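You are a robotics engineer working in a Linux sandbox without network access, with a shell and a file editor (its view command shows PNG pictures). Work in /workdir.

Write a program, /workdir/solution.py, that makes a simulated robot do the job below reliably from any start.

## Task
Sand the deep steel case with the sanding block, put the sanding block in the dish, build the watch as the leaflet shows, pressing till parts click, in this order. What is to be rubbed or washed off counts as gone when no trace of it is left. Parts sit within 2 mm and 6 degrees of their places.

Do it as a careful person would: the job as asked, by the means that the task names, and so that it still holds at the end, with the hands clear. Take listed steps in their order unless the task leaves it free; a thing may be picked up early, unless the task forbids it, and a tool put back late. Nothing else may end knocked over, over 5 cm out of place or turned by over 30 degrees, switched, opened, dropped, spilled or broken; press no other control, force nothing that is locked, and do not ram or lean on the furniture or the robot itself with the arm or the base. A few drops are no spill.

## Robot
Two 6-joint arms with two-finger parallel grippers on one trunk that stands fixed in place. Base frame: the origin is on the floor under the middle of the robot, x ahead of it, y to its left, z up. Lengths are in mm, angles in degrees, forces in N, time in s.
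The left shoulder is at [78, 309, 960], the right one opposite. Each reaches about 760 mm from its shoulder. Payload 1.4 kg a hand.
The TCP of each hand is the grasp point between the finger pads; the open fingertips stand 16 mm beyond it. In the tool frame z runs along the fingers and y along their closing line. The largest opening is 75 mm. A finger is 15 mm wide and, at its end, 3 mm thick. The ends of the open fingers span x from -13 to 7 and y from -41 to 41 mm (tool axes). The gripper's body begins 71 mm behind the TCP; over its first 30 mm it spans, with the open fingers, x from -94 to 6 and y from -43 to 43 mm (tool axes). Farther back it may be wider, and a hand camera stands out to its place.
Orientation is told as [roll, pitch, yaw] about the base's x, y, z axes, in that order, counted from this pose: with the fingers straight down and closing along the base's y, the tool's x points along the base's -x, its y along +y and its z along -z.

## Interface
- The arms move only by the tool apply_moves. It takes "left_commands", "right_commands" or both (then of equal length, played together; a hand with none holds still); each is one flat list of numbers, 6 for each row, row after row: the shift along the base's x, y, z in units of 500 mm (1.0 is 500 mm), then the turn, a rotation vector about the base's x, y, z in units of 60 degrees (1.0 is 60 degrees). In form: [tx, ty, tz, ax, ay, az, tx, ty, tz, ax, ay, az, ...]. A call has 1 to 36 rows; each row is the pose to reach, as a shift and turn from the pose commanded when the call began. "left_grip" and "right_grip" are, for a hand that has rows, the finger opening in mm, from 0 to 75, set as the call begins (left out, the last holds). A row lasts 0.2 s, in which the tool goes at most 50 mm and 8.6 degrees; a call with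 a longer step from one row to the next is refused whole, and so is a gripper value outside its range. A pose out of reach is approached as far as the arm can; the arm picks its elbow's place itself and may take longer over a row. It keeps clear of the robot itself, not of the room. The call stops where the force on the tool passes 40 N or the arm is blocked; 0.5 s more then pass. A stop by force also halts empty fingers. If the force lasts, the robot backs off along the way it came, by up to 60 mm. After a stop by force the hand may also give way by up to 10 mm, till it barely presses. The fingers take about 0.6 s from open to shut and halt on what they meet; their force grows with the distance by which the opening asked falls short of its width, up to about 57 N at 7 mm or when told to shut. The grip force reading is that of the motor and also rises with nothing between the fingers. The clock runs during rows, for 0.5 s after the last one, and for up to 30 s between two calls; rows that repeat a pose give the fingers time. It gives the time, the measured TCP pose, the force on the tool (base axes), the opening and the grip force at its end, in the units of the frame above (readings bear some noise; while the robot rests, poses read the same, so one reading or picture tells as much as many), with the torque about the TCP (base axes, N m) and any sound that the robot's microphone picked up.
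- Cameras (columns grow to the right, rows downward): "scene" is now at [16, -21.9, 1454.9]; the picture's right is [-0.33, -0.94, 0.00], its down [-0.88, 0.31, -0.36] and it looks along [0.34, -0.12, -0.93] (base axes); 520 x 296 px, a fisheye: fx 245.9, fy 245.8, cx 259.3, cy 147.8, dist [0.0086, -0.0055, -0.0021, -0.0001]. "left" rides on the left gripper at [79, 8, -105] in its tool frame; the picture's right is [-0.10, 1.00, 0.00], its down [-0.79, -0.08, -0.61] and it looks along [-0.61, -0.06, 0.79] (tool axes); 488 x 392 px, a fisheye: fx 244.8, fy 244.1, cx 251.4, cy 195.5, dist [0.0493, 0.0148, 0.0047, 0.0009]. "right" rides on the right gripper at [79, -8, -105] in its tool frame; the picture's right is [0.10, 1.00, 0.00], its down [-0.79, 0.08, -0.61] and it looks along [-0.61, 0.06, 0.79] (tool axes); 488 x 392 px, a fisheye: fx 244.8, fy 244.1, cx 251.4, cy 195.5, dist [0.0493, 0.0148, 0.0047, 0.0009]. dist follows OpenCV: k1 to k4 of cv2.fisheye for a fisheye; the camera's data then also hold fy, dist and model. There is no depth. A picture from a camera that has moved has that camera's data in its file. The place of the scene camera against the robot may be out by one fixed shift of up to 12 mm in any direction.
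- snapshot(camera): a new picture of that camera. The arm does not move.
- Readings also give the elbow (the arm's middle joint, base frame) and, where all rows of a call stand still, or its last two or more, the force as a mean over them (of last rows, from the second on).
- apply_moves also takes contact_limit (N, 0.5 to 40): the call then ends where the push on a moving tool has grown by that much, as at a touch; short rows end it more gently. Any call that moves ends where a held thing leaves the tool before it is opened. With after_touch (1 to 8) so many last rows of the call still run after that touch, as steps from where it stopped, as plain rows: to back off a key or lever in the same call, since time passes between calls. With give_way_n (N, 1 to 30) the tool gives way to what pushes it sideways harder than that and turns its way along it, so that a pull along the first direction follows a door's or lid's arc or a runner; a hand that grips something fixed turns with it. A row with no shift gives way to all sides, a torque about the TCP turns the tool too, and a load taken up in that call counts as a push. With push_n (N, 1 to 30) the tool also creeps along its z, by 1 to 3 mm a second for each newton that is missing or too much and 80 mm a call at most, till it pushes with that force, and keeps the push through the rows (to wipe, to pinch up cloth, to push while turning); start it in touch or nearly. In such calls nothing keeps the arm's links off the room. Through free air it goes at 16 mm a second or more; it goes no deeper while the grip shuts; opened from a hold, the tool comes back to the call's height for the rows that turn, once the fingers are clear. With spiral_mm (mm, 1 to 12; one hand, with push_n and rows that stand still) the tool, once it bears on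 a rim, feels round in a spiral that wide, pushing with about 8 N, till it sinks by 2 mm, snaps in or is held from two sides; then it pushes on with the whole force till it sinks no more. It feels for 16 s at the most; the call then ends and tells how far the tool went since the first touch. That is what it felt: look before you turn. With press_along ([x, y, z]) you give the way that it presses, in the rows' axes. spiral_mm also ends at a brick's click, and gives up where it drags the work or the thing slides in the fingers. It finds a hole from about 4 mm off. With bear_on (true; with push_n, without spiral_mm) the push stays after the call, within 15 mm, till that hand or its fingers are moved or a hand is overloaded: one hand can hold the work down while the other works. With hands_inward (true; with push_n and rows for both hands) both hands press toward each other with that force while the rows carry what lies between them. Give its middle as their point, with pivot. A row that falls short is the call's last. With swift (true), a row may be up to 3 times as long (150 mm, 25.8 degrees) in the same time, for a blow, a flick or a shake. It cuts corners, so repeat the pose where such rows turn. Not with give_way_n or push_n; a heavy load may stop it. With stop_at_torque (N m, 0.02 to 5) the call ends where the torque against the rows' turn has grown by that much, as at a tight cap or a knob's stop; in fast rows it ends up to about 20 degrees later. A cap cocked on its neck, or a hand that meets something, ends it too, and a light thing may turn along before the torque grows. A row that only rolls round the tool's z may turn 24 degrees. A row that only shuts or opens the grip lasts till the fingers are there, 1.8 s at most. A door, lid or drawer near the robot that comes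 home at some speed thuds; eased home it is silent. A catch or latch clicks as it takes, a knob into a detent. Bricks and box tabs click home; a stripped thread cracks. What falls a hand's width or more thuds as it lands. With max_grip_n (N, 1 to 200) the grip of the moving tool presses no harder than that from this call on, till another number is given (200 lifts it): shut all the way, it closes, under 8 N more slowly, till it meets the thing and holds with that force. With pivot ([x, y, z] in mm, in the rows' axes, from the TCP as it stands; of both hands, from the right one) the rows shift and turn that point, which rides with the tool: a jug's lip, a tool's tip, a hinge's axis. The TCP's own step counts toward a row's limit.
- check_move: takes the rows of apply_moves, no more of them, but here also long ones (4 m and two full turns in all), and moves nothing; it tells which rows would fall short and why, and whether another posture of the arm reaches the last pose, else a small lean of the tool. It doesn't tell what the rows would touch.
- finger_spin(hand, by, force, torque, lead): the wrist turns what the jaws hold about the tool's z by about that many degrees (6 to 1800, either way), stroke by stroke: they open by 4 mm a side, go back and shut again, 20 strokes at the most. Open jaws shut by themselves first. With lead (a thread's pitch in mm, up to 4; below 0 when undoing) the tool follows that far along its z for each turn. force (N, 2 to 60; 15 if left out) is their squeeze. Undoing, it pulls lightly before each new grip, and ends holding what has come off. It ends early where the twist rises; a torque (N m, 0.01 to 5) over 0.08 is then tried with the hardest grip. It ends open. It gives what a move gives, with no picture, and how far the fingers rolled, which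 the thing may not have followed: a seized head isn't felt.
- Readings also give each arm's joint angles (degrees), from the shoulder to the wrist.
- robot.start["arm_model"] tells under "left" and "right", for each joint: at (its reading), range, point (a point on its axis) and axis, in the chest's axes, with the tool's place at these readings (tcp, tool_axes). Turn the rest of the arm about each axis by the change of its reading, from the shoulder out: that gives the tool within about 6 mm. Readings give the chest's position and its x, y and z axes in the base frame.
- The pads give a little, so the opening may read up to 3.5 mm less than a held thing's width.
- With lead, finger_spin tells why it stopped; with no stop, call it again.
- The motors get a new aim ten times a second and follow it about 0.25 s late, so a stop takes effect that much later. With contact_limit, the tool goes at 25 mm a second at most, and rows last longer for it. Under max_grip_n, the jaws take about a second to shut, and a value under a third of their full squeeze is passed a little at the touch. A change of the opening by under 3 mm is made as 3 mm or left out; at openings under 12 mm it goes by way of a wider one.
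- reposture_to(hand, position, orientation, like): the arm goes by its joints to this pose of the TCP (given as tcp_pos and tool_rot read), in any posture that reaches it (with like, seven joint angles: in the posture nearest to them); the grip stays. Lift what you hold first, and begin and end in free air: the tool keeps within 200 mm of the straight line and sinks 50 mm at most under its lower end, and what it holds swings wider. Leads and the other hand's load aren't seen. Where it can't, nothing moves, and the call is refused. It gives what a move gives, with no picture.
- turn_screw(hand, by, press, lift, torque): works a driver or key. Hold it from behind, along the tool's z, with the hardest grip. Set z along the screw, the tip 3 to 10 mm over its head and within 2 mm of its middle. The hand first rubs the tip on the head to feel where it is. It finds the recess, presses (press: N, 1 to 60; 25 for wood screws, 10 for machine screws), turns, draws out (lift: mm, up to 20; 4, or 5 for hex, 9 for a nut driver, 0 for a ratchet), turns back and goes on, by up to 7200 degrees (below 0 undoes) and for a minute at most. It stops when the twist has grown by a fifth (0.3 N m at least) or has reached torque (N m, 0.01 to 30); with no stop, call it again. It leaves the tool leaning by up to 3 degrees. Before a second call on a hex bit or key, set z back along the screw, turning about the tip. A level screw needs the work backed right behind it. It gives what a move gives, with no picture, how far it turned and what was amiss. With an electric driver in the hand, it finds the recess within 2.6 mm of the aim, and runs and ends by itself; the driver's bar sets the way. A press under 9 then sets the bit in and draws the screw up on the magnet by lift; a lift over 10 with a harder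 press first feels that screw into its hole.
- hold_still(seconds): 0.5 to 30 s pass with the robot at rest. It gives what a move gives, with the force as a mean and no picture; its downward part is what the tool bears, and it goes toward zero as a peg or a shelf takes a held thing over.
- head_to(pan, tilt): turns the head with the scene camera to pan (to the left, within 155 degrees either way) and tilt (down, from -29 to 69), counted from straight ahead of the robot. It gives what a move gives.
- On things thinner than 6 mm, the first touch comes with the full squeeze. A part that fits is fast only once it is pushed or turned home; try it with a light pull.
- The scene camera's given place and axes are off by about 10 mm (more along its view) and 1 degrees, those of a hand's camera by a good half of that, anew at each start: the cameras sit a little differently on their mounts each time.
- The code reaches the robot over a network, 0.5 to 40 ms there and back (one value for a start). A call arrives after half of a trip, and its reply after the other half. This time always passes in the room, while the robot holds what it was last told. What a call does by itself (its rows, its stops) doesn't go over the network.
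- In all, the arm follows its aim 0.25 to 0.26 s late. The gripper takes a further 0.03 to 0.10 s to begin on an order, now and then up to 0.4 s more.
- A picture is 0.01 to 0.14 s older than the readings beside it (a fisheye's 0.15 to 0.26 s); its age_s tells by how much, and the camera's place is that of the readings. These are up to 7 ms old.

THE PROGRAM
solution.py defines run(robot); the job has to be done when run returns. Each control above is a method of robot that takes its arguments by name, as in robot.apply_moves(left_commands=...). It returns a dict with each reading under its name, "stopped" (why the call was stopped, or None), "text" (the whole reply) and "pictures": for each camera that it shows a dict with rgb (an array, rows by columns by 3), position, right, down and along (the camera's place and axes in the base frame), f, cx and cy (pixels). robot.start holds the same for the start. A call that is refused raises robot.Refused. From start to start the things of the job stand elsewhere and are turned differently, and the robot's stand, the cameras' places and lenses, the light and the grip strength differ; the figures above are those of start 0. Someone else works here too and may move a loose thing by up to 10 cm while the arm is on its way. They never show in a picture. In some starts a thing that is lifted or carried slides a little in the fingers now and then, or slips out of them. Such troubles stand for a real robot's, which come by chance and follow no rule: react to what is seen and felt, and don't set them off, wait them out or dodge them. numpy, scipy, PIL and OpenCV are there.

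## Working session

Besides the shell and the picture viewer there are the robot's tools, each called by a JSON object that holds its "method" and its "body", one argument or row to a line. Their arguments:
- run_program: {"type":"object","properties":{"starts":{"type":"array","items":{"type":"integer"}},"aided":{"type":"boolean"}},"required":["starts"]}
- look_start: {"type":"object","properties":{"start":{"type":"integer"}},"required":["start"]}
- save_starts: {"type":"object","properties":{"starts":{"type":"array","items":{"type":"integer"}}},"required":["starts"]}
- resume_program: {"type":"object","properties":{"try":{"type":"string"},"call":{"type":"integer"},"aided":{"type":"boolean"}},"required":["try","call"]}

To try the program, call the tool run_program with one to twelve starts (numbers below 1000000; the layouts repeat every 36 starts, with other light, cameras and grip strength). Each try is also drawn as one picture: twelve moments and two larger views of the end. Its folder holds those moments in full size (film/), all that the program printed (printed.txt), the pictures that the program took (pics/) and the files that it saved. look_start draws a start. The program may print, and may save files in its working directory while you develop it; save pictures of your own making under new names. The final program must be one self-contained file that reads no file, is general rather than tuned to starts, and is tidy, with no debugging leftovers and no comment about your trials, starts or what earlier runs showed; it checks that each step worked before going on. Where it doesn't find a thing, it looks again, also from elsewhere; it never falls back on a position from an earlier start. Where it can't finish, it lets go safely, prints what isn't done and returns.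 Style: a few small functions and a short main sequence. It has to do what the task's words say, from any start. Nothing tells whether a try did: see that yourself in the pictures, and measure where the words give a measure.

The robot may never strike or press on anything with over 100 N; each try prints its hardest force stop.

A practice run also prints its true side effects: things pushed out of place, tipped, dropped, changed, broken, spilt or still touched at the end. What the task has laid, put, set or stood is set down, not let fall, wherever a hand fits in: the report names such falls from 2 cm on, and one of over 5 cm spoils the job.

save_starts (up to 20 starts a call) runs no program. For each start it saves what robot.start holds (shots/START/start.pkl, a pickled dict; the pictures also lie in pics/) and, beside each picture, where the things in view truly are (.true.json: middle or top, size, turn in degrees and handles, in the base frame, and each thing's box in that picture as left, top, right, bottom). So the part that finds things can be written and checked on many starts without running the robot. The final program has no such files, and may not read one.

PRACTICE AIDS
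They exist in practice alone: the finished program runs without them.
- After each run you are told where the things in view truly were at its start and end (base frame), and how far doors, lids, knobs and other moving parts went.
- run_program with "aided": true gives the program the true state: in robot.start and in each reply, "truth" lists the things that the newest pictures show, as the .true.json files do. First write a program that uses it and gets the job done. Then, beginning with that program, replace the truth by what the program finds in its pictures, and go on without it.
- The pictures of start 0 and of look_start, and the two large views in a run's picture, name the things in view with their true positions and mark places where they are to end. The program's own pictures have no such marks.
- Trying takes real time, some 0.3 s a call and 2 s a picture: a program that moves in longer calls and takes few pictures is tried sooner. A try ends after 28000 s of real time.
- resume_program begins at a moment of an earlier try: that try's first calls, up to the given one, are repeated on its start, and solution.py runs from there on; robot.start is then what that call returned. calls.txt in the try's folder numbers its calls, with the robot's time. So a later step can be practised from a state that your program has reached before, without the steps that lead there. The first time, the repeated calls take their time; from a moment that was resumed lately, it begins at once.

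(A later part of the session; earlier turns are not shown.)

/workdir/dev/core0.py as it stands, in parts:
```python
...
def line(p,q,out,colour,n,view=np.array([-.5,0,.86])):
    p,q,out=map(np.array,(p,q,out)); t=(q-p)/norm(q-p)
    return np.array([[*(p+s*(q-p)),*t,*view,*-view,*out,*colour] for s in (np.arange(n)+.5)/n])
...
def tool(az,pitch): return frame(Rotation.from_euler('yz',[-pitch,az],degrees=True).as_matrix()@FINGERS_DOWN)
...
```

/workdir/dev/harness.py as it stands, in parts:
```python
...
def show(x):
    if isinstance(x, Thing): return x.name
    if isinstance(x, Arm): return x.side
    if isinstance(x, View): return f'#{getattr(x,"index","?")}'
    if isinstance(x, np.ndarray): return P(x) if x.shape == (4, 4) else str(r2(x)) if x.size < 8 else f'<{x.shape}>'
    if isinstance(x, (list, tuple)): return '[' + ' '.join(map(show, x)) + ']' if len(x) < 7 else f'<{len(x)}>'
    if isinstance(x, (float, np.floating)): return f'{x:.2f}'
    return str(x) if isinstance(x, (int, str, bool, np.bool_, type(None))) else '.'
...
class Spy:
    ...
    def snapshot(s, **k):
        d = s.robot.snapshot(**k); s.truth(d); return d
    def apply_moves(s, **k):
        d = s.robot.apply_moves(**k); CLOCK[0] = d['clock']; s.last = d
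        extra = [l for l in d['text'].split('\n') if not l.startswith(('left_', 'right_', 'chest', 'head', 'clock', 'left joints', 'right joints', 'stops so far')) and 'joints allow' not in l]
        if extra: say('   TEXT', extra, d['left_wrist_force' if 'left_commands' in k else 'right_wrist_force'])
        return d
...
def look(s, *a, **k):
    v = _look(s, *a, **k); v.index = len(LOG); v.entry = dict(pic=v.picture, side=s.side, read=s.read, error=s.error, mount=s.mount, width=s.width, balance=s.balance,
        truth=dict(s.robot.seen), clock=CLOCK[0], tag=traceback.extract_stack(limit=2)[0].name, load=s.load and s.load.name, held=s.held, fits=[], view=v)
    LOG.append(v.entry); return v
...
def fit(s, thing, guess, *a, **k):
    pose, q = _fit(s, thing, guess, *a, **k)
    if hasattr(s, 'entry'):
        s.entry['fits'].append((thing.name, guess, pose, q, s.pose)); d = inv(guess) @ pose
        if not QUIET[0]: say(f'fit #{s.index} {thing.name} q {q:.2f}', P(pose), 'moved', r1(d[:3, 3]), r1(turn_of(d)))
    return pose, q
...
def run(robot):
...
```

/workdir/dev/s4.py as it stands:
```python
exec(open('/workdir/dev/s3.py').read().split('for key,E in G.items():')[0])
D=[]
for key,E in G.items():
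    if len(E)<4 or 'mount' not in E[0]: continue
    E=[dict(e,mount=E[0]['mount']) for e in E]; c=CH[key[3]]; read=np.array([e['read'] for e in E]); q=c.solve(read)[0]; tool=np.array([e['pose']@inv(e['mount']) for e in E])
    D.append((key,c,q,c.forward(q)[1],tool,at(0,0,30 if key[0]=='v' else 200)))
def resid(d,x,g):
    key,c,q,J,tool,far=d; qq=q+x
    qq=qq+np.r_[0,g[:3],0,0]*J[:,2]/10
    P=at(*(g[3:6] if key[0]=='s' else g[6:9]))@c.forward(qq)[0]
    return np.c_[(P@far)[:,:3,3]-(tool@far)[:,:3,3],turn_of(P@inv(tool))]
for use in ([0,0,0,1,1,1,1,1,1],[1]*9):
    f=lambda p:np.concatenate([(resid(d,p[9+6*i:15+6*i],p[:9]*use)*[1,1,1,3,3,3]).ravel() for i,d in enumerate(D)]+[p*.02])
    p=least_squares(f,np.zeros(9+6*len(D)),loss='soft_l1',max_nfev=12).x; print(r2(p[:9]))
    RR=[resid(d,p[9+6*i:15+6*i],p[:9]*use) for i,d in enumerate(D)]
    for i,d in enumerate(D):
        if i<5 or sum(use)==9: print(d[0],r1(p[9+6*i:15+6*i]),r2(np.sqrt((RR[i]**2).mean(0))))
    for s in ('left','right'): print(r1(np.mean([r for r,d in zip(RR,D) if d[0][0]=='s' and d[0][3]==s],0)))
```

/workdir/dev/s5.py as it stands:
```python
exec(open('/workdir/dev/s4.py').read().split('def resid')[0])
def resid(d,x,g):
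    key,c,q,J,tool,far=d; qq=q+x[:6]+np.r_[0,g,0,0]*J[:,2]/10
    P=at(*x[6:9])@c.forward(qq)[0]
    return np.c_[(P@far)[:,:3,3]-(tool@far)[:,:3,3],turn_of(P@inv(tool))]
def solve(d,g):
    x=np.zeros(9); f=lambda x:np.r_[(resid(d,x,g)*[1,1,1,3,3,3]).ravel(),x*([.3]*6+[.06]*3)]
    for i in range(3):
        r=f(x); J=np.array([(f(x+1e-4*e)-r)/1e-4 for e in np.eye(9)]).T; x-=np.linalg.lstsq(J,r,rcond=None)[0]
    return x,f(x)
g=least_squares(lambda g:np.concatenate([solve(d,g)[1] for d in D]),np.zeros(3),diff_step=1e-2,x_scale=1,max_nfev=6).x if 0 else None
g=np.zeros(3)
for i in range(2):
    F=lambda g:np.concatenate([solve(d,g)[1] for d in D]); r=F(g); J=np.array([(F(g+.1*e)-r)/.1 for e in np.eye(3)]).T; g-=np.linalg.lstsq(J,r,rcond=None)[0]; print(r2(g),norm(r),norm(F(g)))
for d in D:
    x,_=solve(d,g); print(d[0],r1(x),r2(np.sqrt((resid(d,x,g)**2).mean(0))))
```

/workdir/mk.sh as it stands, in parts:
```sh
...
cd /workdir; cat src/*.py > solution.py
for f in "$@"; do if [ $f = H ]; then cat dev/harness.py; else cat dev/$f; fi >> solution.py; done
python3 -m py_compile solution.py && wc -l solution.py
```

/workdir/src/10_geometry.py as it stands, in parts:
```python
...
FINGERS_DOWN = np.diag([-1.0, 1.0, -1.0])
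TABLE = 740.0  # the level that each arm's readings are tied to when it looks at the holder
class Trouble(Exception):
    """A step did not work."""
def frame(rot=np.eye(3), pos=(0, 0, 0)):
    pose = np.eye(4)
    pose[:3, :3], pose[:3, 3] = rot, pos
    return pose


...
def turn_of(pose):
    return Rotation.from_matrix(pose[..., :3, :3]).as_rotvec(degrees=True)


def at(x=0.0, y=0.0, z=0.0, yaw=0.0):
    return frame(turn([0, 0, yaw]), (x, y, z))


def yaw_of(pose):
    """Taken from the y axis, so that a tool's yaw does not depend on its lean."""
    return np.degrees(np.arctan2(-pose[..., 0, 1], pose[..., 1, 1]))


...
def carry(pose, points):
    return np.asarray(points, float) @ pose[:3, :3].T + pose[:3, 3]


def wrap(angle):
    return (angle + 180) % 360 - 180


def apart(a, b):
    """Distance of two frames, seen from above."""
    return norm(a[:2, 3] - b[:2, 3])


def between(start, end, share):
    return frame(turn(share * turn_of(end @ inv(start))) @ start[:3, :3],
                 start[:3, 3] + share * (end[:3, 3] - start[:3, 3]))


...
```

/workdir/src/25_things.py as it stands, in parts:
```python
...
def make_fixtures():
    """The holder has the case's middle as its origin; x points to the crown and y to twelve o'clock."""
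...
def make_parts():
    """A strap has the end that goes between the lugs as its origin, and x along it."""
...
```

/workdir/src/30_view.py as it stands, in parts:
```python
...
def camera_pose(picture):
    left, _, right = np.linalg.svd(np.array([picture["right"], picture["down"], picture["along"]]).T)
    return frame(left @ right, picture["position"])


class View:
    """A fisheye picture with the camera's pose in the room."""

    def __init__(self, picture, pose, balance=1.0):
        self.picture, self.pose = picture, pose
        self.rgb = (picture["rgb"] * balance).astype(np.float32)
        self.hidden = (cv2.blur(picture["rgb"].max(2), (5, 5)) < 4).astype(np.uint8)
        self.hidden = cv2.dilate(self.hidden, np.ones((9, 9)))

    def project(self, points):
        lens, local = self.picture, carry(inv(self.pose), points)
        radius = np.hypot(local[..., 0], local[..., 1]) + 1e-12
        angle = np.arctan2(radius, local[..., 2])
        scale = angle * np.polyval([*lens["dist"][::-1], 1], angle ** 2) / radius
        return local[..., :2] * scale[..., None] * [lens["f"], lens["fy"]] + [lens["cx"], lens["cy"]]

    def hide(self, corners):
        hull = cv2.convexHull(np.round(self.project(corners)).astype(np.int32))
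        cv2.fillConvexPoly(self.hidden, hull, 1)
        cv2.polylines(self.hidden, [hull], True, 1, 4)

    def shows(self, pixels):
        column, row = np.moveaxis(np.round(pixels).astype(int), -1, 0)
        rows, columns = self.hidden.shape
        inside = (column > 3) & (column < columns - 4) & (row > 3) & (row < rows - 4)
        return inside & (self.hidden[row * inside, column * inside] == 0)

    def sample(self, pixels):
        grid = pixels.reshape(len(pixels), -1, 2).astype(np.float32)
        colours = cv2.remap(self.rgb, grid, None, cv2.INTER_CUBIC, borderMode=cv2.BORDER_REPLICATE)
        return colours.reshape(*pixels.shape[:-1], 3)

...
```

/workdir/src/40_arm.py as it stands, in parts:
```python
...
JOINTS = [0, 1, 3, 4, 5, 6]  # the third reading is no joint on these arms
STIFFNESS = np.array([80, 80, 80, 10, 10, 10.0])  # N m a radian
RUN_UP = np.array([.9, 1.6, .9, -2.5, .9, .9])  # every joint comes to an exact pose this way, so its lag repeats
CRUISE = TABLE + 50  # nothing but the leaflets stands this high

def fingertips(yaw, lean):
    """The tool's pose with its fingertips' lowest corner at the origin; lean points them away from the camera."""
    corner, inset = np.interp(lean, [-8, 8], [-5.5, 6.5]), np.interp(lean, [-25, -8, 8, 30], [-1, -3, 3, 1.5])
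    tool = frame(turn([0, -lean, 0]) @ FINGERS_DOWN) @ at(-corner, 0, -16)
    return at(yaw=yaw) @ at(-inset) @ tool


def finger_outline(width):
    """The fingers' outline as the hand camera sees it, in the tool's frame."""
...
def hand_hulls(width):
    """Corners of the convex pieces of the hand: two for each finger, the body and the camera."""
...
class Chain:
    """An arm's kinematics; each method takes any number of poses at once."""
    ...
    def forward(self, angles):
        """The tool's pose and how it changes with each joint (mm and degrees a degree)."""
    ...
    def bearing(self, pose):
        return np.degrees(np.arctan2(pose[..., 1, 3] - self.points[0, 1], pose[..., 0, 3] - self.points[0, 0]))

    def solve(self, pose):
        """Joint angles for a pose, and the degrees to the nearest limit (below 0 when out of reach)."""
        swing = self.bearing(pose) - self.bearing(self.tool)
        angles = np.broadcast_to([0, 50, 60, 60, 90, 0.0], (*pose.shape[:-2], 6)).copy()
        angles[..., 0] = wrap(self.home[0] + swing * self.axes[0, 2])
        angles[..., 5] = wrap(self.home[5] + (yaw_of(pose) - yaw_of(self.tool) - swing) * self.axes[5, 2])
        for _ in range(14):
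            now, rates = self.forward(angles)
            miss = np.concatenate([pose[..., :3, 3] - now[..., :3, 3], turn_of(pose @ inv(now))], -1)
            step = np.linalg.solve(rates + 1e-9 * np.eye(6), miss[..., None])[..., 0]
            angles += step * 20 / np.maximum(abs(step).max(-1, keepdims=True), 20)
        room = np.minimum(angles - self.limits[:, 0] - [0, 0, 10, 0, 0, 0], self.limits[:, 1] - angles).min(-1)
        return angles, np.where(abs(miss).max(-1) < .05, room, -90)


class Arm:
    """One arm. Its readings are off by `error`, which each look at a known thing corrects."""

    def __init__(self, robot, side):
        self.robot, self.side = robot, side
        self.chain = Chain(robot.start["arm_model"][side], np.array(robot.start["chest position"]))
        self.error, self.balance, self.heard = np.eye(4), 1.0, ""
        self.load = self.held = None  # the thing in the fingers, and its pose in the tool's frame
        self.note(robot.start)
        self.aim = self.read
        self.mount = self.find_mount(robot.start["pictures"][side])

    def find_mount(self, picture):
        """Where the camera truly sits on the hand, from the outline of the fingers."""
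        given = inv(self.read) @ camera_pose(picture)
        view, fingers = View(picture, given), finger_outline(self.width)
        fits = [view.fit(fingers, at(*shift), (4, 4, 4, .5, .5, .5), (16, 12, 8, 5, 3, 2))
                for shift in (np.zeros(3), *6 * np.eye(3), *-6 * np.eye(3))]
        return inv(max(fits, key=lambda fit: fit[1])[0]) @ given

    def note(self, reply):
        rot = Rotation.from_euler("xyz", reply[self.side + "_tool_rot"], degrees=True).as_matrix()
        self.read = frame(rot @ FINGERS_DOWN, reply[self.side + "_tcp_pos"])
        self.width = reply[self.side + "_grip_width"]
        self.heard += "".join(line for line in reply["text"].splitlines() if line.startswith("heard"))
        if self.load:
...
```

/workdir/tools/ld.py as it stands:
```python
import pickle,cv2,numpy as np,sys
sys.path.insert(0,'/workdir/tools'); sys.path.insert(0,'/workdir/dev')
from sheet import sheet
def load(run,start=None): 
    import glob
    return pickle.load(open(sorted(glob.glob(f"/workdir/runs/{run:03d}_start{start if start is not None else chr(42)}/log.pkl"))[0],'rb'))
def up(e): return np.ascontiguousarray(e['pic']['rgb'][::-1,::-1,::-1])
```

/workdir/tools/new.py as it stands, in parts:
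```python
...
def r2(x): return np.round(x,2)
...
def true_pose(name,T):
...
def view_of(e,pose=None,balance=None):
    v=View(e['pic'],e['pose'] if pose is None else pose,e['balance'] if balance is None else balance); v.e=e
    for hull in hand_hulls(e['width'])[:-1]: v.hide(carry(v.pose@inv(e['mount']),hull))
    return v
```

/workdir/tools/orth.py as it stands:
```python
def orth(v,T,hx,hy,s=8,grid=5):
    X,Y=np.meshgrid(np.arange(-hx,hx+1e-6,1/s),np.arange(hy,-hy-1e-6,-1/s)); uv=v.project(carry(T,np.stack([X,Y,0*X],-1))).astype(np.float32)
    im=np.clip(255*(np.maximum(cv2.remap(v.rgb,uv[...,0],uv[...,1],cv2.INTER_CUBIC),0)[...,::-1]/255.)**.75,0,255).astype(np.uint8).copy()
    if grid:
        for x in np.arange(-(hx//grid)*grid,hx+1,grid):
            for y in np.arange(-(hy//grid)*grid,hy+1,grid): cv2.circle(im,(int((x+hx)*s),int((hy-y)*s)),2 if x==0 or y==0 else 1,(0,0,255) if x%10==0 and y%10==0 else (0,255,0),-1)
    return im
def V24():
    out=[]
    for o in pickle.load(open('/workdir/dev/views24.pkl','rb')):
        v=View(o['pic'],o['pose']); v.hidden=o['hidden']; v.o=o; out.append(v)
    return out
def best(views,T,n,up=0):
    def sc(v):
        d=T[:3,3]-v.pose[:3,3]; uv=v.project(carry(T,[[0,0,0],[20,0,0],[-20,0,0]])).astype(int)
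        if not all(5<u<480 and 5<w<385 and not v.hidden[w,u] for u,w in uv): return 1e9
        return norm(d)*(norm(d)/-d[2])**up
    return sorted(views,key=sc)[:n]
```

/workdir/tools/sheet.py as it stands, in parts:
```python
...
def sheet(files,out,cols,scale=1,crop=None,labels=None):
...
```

```bash
cd /workdir
python3 - <<'E'
s=open('src/40_arm.py').read()
head=s[:s.index('    def solve(self, pose):')]
head=head.replace('CRUISE =','SAG = np.array([0, -.18, .12, -.39, 0, 0])  # degrees that a joint gives for each mm that a degree lifts the tool\nCRUISE =')
new='''    def solve(self, pose):
        """Joint angles for a pose; far beyond the limits where it is out of reach."""
        swing = self.bearing(pose) - self.bearing(self.tool)
        angles = np.broadcast_to([0, 50, 60, 60, 90, 0.0], (*pose.shape[:-2], 6)).copy()
        angles[..., 0] = wrap(self.home[0] + swing * self.axes[0, 2])
        angles[..., 5] = wrap(self.home[5] + (yaw_of(pose) - yaw_of(self.tool) - swing) * self.axes[5, 2])
        for _ in range(14):
            now, rates = self.forward(angles)
            miss = np.concatenate([pose[..., :3, 3] - now[..., :3, 3], turn_of(pose @ inv(now))], -1)
            step = np.linalg.solve(rates + 1e-9 * np.eye(6), miss[..., None])[..., 0]
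            angles += step * 20 / np.maximum(abs(step).max(-1, keepdims=True), 20)
        return np.where(abs(miss).max(-1, keepdims=True) < .05, angles, 999)

    def room(self, angles):
        """Degrees to the nearest limit or to a nearly straight elbow."""
        return np.minimum(angles - self.limits[:, 0] - [0, 0, 10, 0, 0, 0], self.limits[:, 1] - angles).min(-1)


class Arm:
    """One arm. Its joints are read with offsets and its place with a shift; looks at known things tell both."""

    def __init__(self, robot, side):
        self.robot, self.side = robot, side
        self.chain = Chain(robot.start["arm_model"][side], np.array(robot.start["chest position"]))
        self.errors = np.array([0, -2.1, 1.2, .8, 0, 0, 6, 0, -3])
        self.doubt = np.diag([1.5, .7, .7, 2.5, 2.5, 3, 20, 20, 10]) ** 2
        self.balance, self.heard = 1.0, ""
        self.load = self.held = None  # the thing in the fingers, and its pose in the tool's frame
        self.note(robot.start)
        self.aim = self.read
        self.mount = self.find_mount(robot.start["pictures"][side])

    def find_mount(self, picture):
        """Where the camera truly sits on the hand, from the outline of the fingers."""
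        given = inv(self.read) @ camera_pose(picture)
        view, fingers = View(picture, given), finger_outline(self.width)
        fits = [view.fit(fingers, at(*shift), (4, 4, 4, .5, .5, .5), (16, 12, 8, 5, 3, 2))
                for shift in (np.zeros(3), *6 * np.eye(3), *-6 * np.eye(3))]
        return inv(max(fits, key=lambda fit: fit[1])[0]) @ given

    def note(self, reply):
        rot = Rotation.from_euler("xyz", reply[self.side + "_tool_rot"], degrees=True).as_matrix()
        self.read = frame(rot @ FINGERS_DOWN, reply[self.side + "_tcp_pos"])
        self.angles = self.chain.solve(self.read)
        if self.angles[0] == 999:
            self.angles = np.array(reply[self.side + "_joint angles"])[JOINTS]
        self.width = reply[self.side + "_grip_width"]
        self.heard += "".join(line for line in reply["text"].splitlines() if line.startswith("heard"))

    def sag(self, angles):
        return SAG * self.chain.forward(angles)[1][..., 2, :]

    def truly(self, angles, errors):
        """Where the tool truly is at these readings of the joints."""
        pose = self.chain.forward(angles + errors[..., :6] + self.sag(angles))[0]
        pose[..., :3, 3] += errors[..., 6:]
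        return pose

    def joints(self, pose):
        """What the joints read when the tool truly is at this pose."""
        angles = self.chain.solve(at(*-self.errors[6:]) @ pose) - self.errors[:6]
        return angles - self.sag(angles - self.sag(angles))

    @property
    def pose(self):
        return self.truly(self.angles, self.errors)

    def look(self):
        picture = self.robot.snapshot(camera=self.side)["pictures"][self.side]
        view = View(picture, self.pose @ self.mount, self.balance, self.angles)
        for hull in hand_hulls(self.width)[:-1]:
            view.hide(carry(self.pose, hull))
        return view

    def anchor(self, view, seen, known, fixed=True):
        """Learns from a thing seen elsewhere than it is known to be; of a loose one only the level is known."""
        trials = self.errors + 1e-2 * np.vstack([np.zeros(9), np.eye(9)])
        gaps = inv(known) @ self.truly(view.angles, trials) @ self.mount @ inv(view.pose) @ seen
        misses = np.c_[gaps[:, :3, 3], turn_of(gaps)]
        rates = (misses[1:] - misses[0]).T * 1e2
        noise = np.array([.15, .15, .2, .15, .25, .1] if fixed else [99, 99, .3, .3, .3, 99])
        noise *= max(norm(view.pose[:3, 3] - seen[:3, 3]) / 170, 1) ** 2
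        self.doubt += np.diag([.1, .1, .1, .2, .2, .2, .3, .3, .3]) ** 2
        gain = self.doubt @ rates.T @ inv(rates @ self.doubt @ rates.T + np.diag(noise ** 2))
        self.errors = self.errors - gain @ misses[0]
        self.doubt -= gain @ rates @ self.doubt
        self.place(view)

    def place(self, view):
        view.pose = self.truly(view.angles, self.errors) @ self.mount

    def play(self, aims, opening=None, **options):
        """Commands these poses (as the motors read them) one a row; tells whether all were run."""
        if opening is not None:
            options[self.side + "_grip"] = float(np.clip(opening, 0, 75))
        for first in range(0, len(aims), 36):
            rows = aims[first:first + 36]
            options[self.side + "_commands"] = [
                float(number) for aim in rows
                for number in (*(aim[:3, 3] - self.aim[:3, 3]) / 500, *turn_of(aim @ inv(self.aim)) / 60)]
            reply = self.robot.apply_moves(**options)
            self.note(reply)
            if reply["stopped"] or "out of reach" in reply["text"]:
                self.aim = self.read
                return False
            self.aim = rows[-1]
        return True

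    def glide(self, aim, step=15, rests=1, **options):
        """Goes straight to an aim, at about so many mm a row."""
        rows = int(max(norm(aim[:3, 3] - self.aim[:3, 3]) / step, norm(turn_of(aim @ inv(self.aim))) / 6)) + 1
        return self.play([between(self.aim, aim, (k + 1) / rows) for k in range(rows)] + [aim] * rests, **options)

    def rise(self, by, step=12, **options):
        return self.glide(at(z=by) @ self.aim, step, **options)

    def grip(self, opening, rows=4, **options):
        return self.play([self.aim] * rows, opening, **options)

    def lowest(self, poses):
        """The height of the lowest point of the fingertips and the load, at these tool poses."""
        points = [(0, 0, 16), *(carry(self.held, self.load.corners) if self.load else ())]
        return (poses[..., 2, :3] @ np.transpose(points)).min(-1) + poses[..., 2, 3]

    def travel(self, pose, opening=None):
        """Rises over the things on the table and swings by the joints to a pose, or to over it."""
        if self.lowest(self.pose) < CRUISE - 5:
            self.rise(CRUISE - self.lowest(self.pose), rests=0)
        goal = self.joints(at(z=max(CRUISE - self.lowest(pose), 0)) @ pose)
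        if self.chain.room(goal) < -5:
            raise Trouble(f"the {self.side} arm can't reach")
        rows = int(1.6 * norm((goal - self.angles) / [3, 3, 3, 5, 5, 5])) + 2
        shares = np.sin(np.arange(rows + 1) / rows * np.pi / 2) ** 2
        path = self.chain.forward(self.angles + shares[:, None] * (goal - self.angles))[0]
        path[:, 2, 3] += np.interp(shares, [0, 1], self.lowest(path[[0, -1]])) - self.lowest(path)
        if not self.play([*path[1:], path[-1]], opening):
            raise Trouble(f"the {self.side} arm was stopped on its way")
        if norm(self.aim[:3, 3] - self.read[:3, 3]) > 6:
            self.aim = self.read

    def park(self):
        pose = at(260, 420 * np.sign(self.chain.points[0, 1]), TABLE + 180) @ fingertips(0, 0)
        if apart(self.pose, pose) > 40:
            self.travel(pose)

    def run_up(self, pose, share=1.0):
        """Goes to where the run-up to a pose begins, or to that share of it."""
        return self.glide(self.chain.forward(self.joints(pose) - share * RUN_UP)[0], 8)

    def arrive(self, pose):
        """Ends a run-up on the pose, making up for the lag that the joints show."""
        lag = np.linalg.pinv(self.chain.forward(self.angles)[1][:3]) @ (self.aim[:3, 3] - self.read[:3, 3])
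        return self.glide(self.chain.forward(self.joints(pose) + lag)[0], 3)

    def straining(self, angles, force, point):
        """The aim at which the soft joints, held at these angles, put just this force on a point of the tool."""
        pose, rates = self.chain.forward(angles)
        moment = np.cross(pose[..., :3, :3] @ point, force)
        torques = (np.concatenate([np.degrees(force), moment], -1)[..., None] * rates).sum(-2)
        return self.chain.forward(angles + np.degrees(torques / 1000 / STIFFNESS))[0]
'''
open('src/40_arm.py','w').write(head+new)
s=open('src/30_view.py').read()
s=s.replace('''    def __init__(self, picture, pose, balance=1.0):
        self.picture, self.pose = picture, pose
''','''    def __init__(self, picture, pose, balance=1.0, angles=None):
        self.picture, self.pose, self.angles = picture, pose, angles
''')
open('src/30_view.py','w').write(s)
s=open('dev/harness.py').read()
s=s.replace("error=s.error,","errors=s.errors, angles=s.angles,")
open('dev/harness.py','w').write(s)
E
cat > dev/s6.py <<'E'
exec(open('/workdir/tools/new.py').read())
S=pickle.load(open('dev/survey15b.pkl','rb'))
holder,case,board,rest,dish,_=make_fixtures(); block,ring,dial,glass,bezel,buckle,tail=make_parts()
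pts={'table':('holder',[(-60,60,0),(-60,-60,0),(50,30,0),(50,-100,0),(0,125,0)]),'yellow':('holder',[(0,y,21.6) for y in (-120,-90,-60,50,80)]),'plate':('holder',[(19,y,6.8) for y in (-120,-90,-60,50,80)]),
'label':('sanding block',[(0,0,22),(10,0,22),(-10,0,22)]),'blockdark':('sanding block',[(0,10,22),(0,-10,22),(0,12,10),(0,-12,10)]),'wood':('parts board',[(0,0,7.6),(0,45,7.6),(0,-45,7.6),(55,0,7.6),(-55,0,7.6)]),
'leather':('tail strap',[(x,0,3.6) for x in (15,30,45,60)]),'china':('dish',[(0,0,4),(15,15,4),(-15,-15,4),(15,-15,4)]),'blue':('dial',[(0,-8,6.3),(-7,-5,6.3)]),
'ring':('movement ring',[(16.5*np.cos(a),16.5*np.sin(a),4) for a in range(6)]),'gold':('bezel',[(20.7*np.cos(a),20.7*np.sin(a),6.5) for a in range(6)]),'glass':('glass',[(16*np.cos(a),16*np.sin(a),3.5) for a in range(6)]),'steel':('case',[(0,0,3),(5,0,3)])}
C={k:[] for k in pts}
for e in S:
    if e['q']<.75: continue
    v=view_of(e)
    for k,(n,p) in pts.items():
        T=true_pose(n,e['T'])
        if T is None or norm(T[:3,3]-v.pose[:3,3])>400: continue
        if n in('parts board','dish'): T[2,3]=740
        uv=v.project(carry(T,p)); ok=v.shows(uv)
        if ok.all(): C[k].append(np.median(v.sample(uv),0))
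for k,c in C.items():
    c=np.maximum(np.array(c),1); f=np.c_[np.log((c[:,0]+8)/(c[:,1]+8)),np.log((c[:,2]+8)/(c[:,1]+8)),np.log(c[:,1]+8)]
    print(f'{k:10s}',len(c),np.round(np.median(c,0)),'med',r2(np.median(f,0)),'lo',r2(np.percentile(f,5,0)),'hi',r2(np.percentile(f,95,0)))
E
python3 dev/s6.py
```

```text
table      21 [135. 153. 179.] med [-0.14  0.16  5.08] lo [-0.15  0.15  4.96] hi [-0.06  0.17  5.14]
yellow     23 [212. 208.  94.] med [ 0.03 -0.81  5.38] lo [-0.08 -1.    5.27] hi [ 0.12 -0.6   5.48]
plate      24 [72. 74. 78.] med [-0.02  0.07  4.4 ] lo [-0.05 -0.24  4.28] hi [0.04 0.1  4.54]
label      38 [209. 208. 123.] med [ 0.   -0.55  5.37] lo [-0.08 -0.71  5.16] hi [ 0.08 -0.37  5.53]
blockdark  35 [87. 93. 95.] med [-0.05  0.05  4.61] lo [-0.06 -0.06  4.33] hi [-0.03  0.1   4.71]
wood       28 [169. 147. 119.] med [ 0.13 -0.2   5.05] lo [ 0.12 -0.23  4.69] hi [ 0.16 -0.17  5.12]
leather    40 [85. 70. 69.] med [ 0.16 -0.02  4.36] lo [ 0.14 -0.04  4.2 ] hi [ 0.18 -0.01  4.49]
china      23 [216. 223. 236.] med [-0.04  0.04  5.44] lo [-0.06  0.02  5.37] hi [-0.03  0.08  5.54]
blue       40 [ 52.  71. 120.] med [-0.24  0.45  4.37] lo [-0.4   0.27  4.26] hi [-0.11  0.57  4.6 ]
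ring       29 [210. 219. 218.] med [-0.02  0.01  5.42] lo [-0.08 -0.03  5.26] hi [0.01 0.05 5.53]
gold       41 [168. 150. 111.] med [ 0.12 -0.27  5.06] lo [-0.04 -0.3   4.86] hi [0.14 0.02 5.45]
glass      33 [147. 140. 124.] med [ 0.04 -0.11  5.  ] lo [ 0.02 -0.15  4.86] hi [ 0.07 -0.07  5.13]
steel      38 [120. 118. 128.] med [0.01 0.08 4.83] lo [-0.    0.07  4.68] hi [0.02 0.09 4.96]
```

```bash
cd /workdir; python3 -c "
exec(open('tools/new.py').read())
L=load(4); sheet([cv2.resize(np.clip(255*(L[i]['pic']['rgb'][::-1,::-1,::-1]/255.)**.7,0,255).astype(np.uint8)[170:392,90:400],None,fx=2.1,fy=2.1,interpolation=cv2.INTER_CUBIC) for i in (47,49,50,44,46,36)],'v/a.png',3,1)
"
```

```text
(no output)
```

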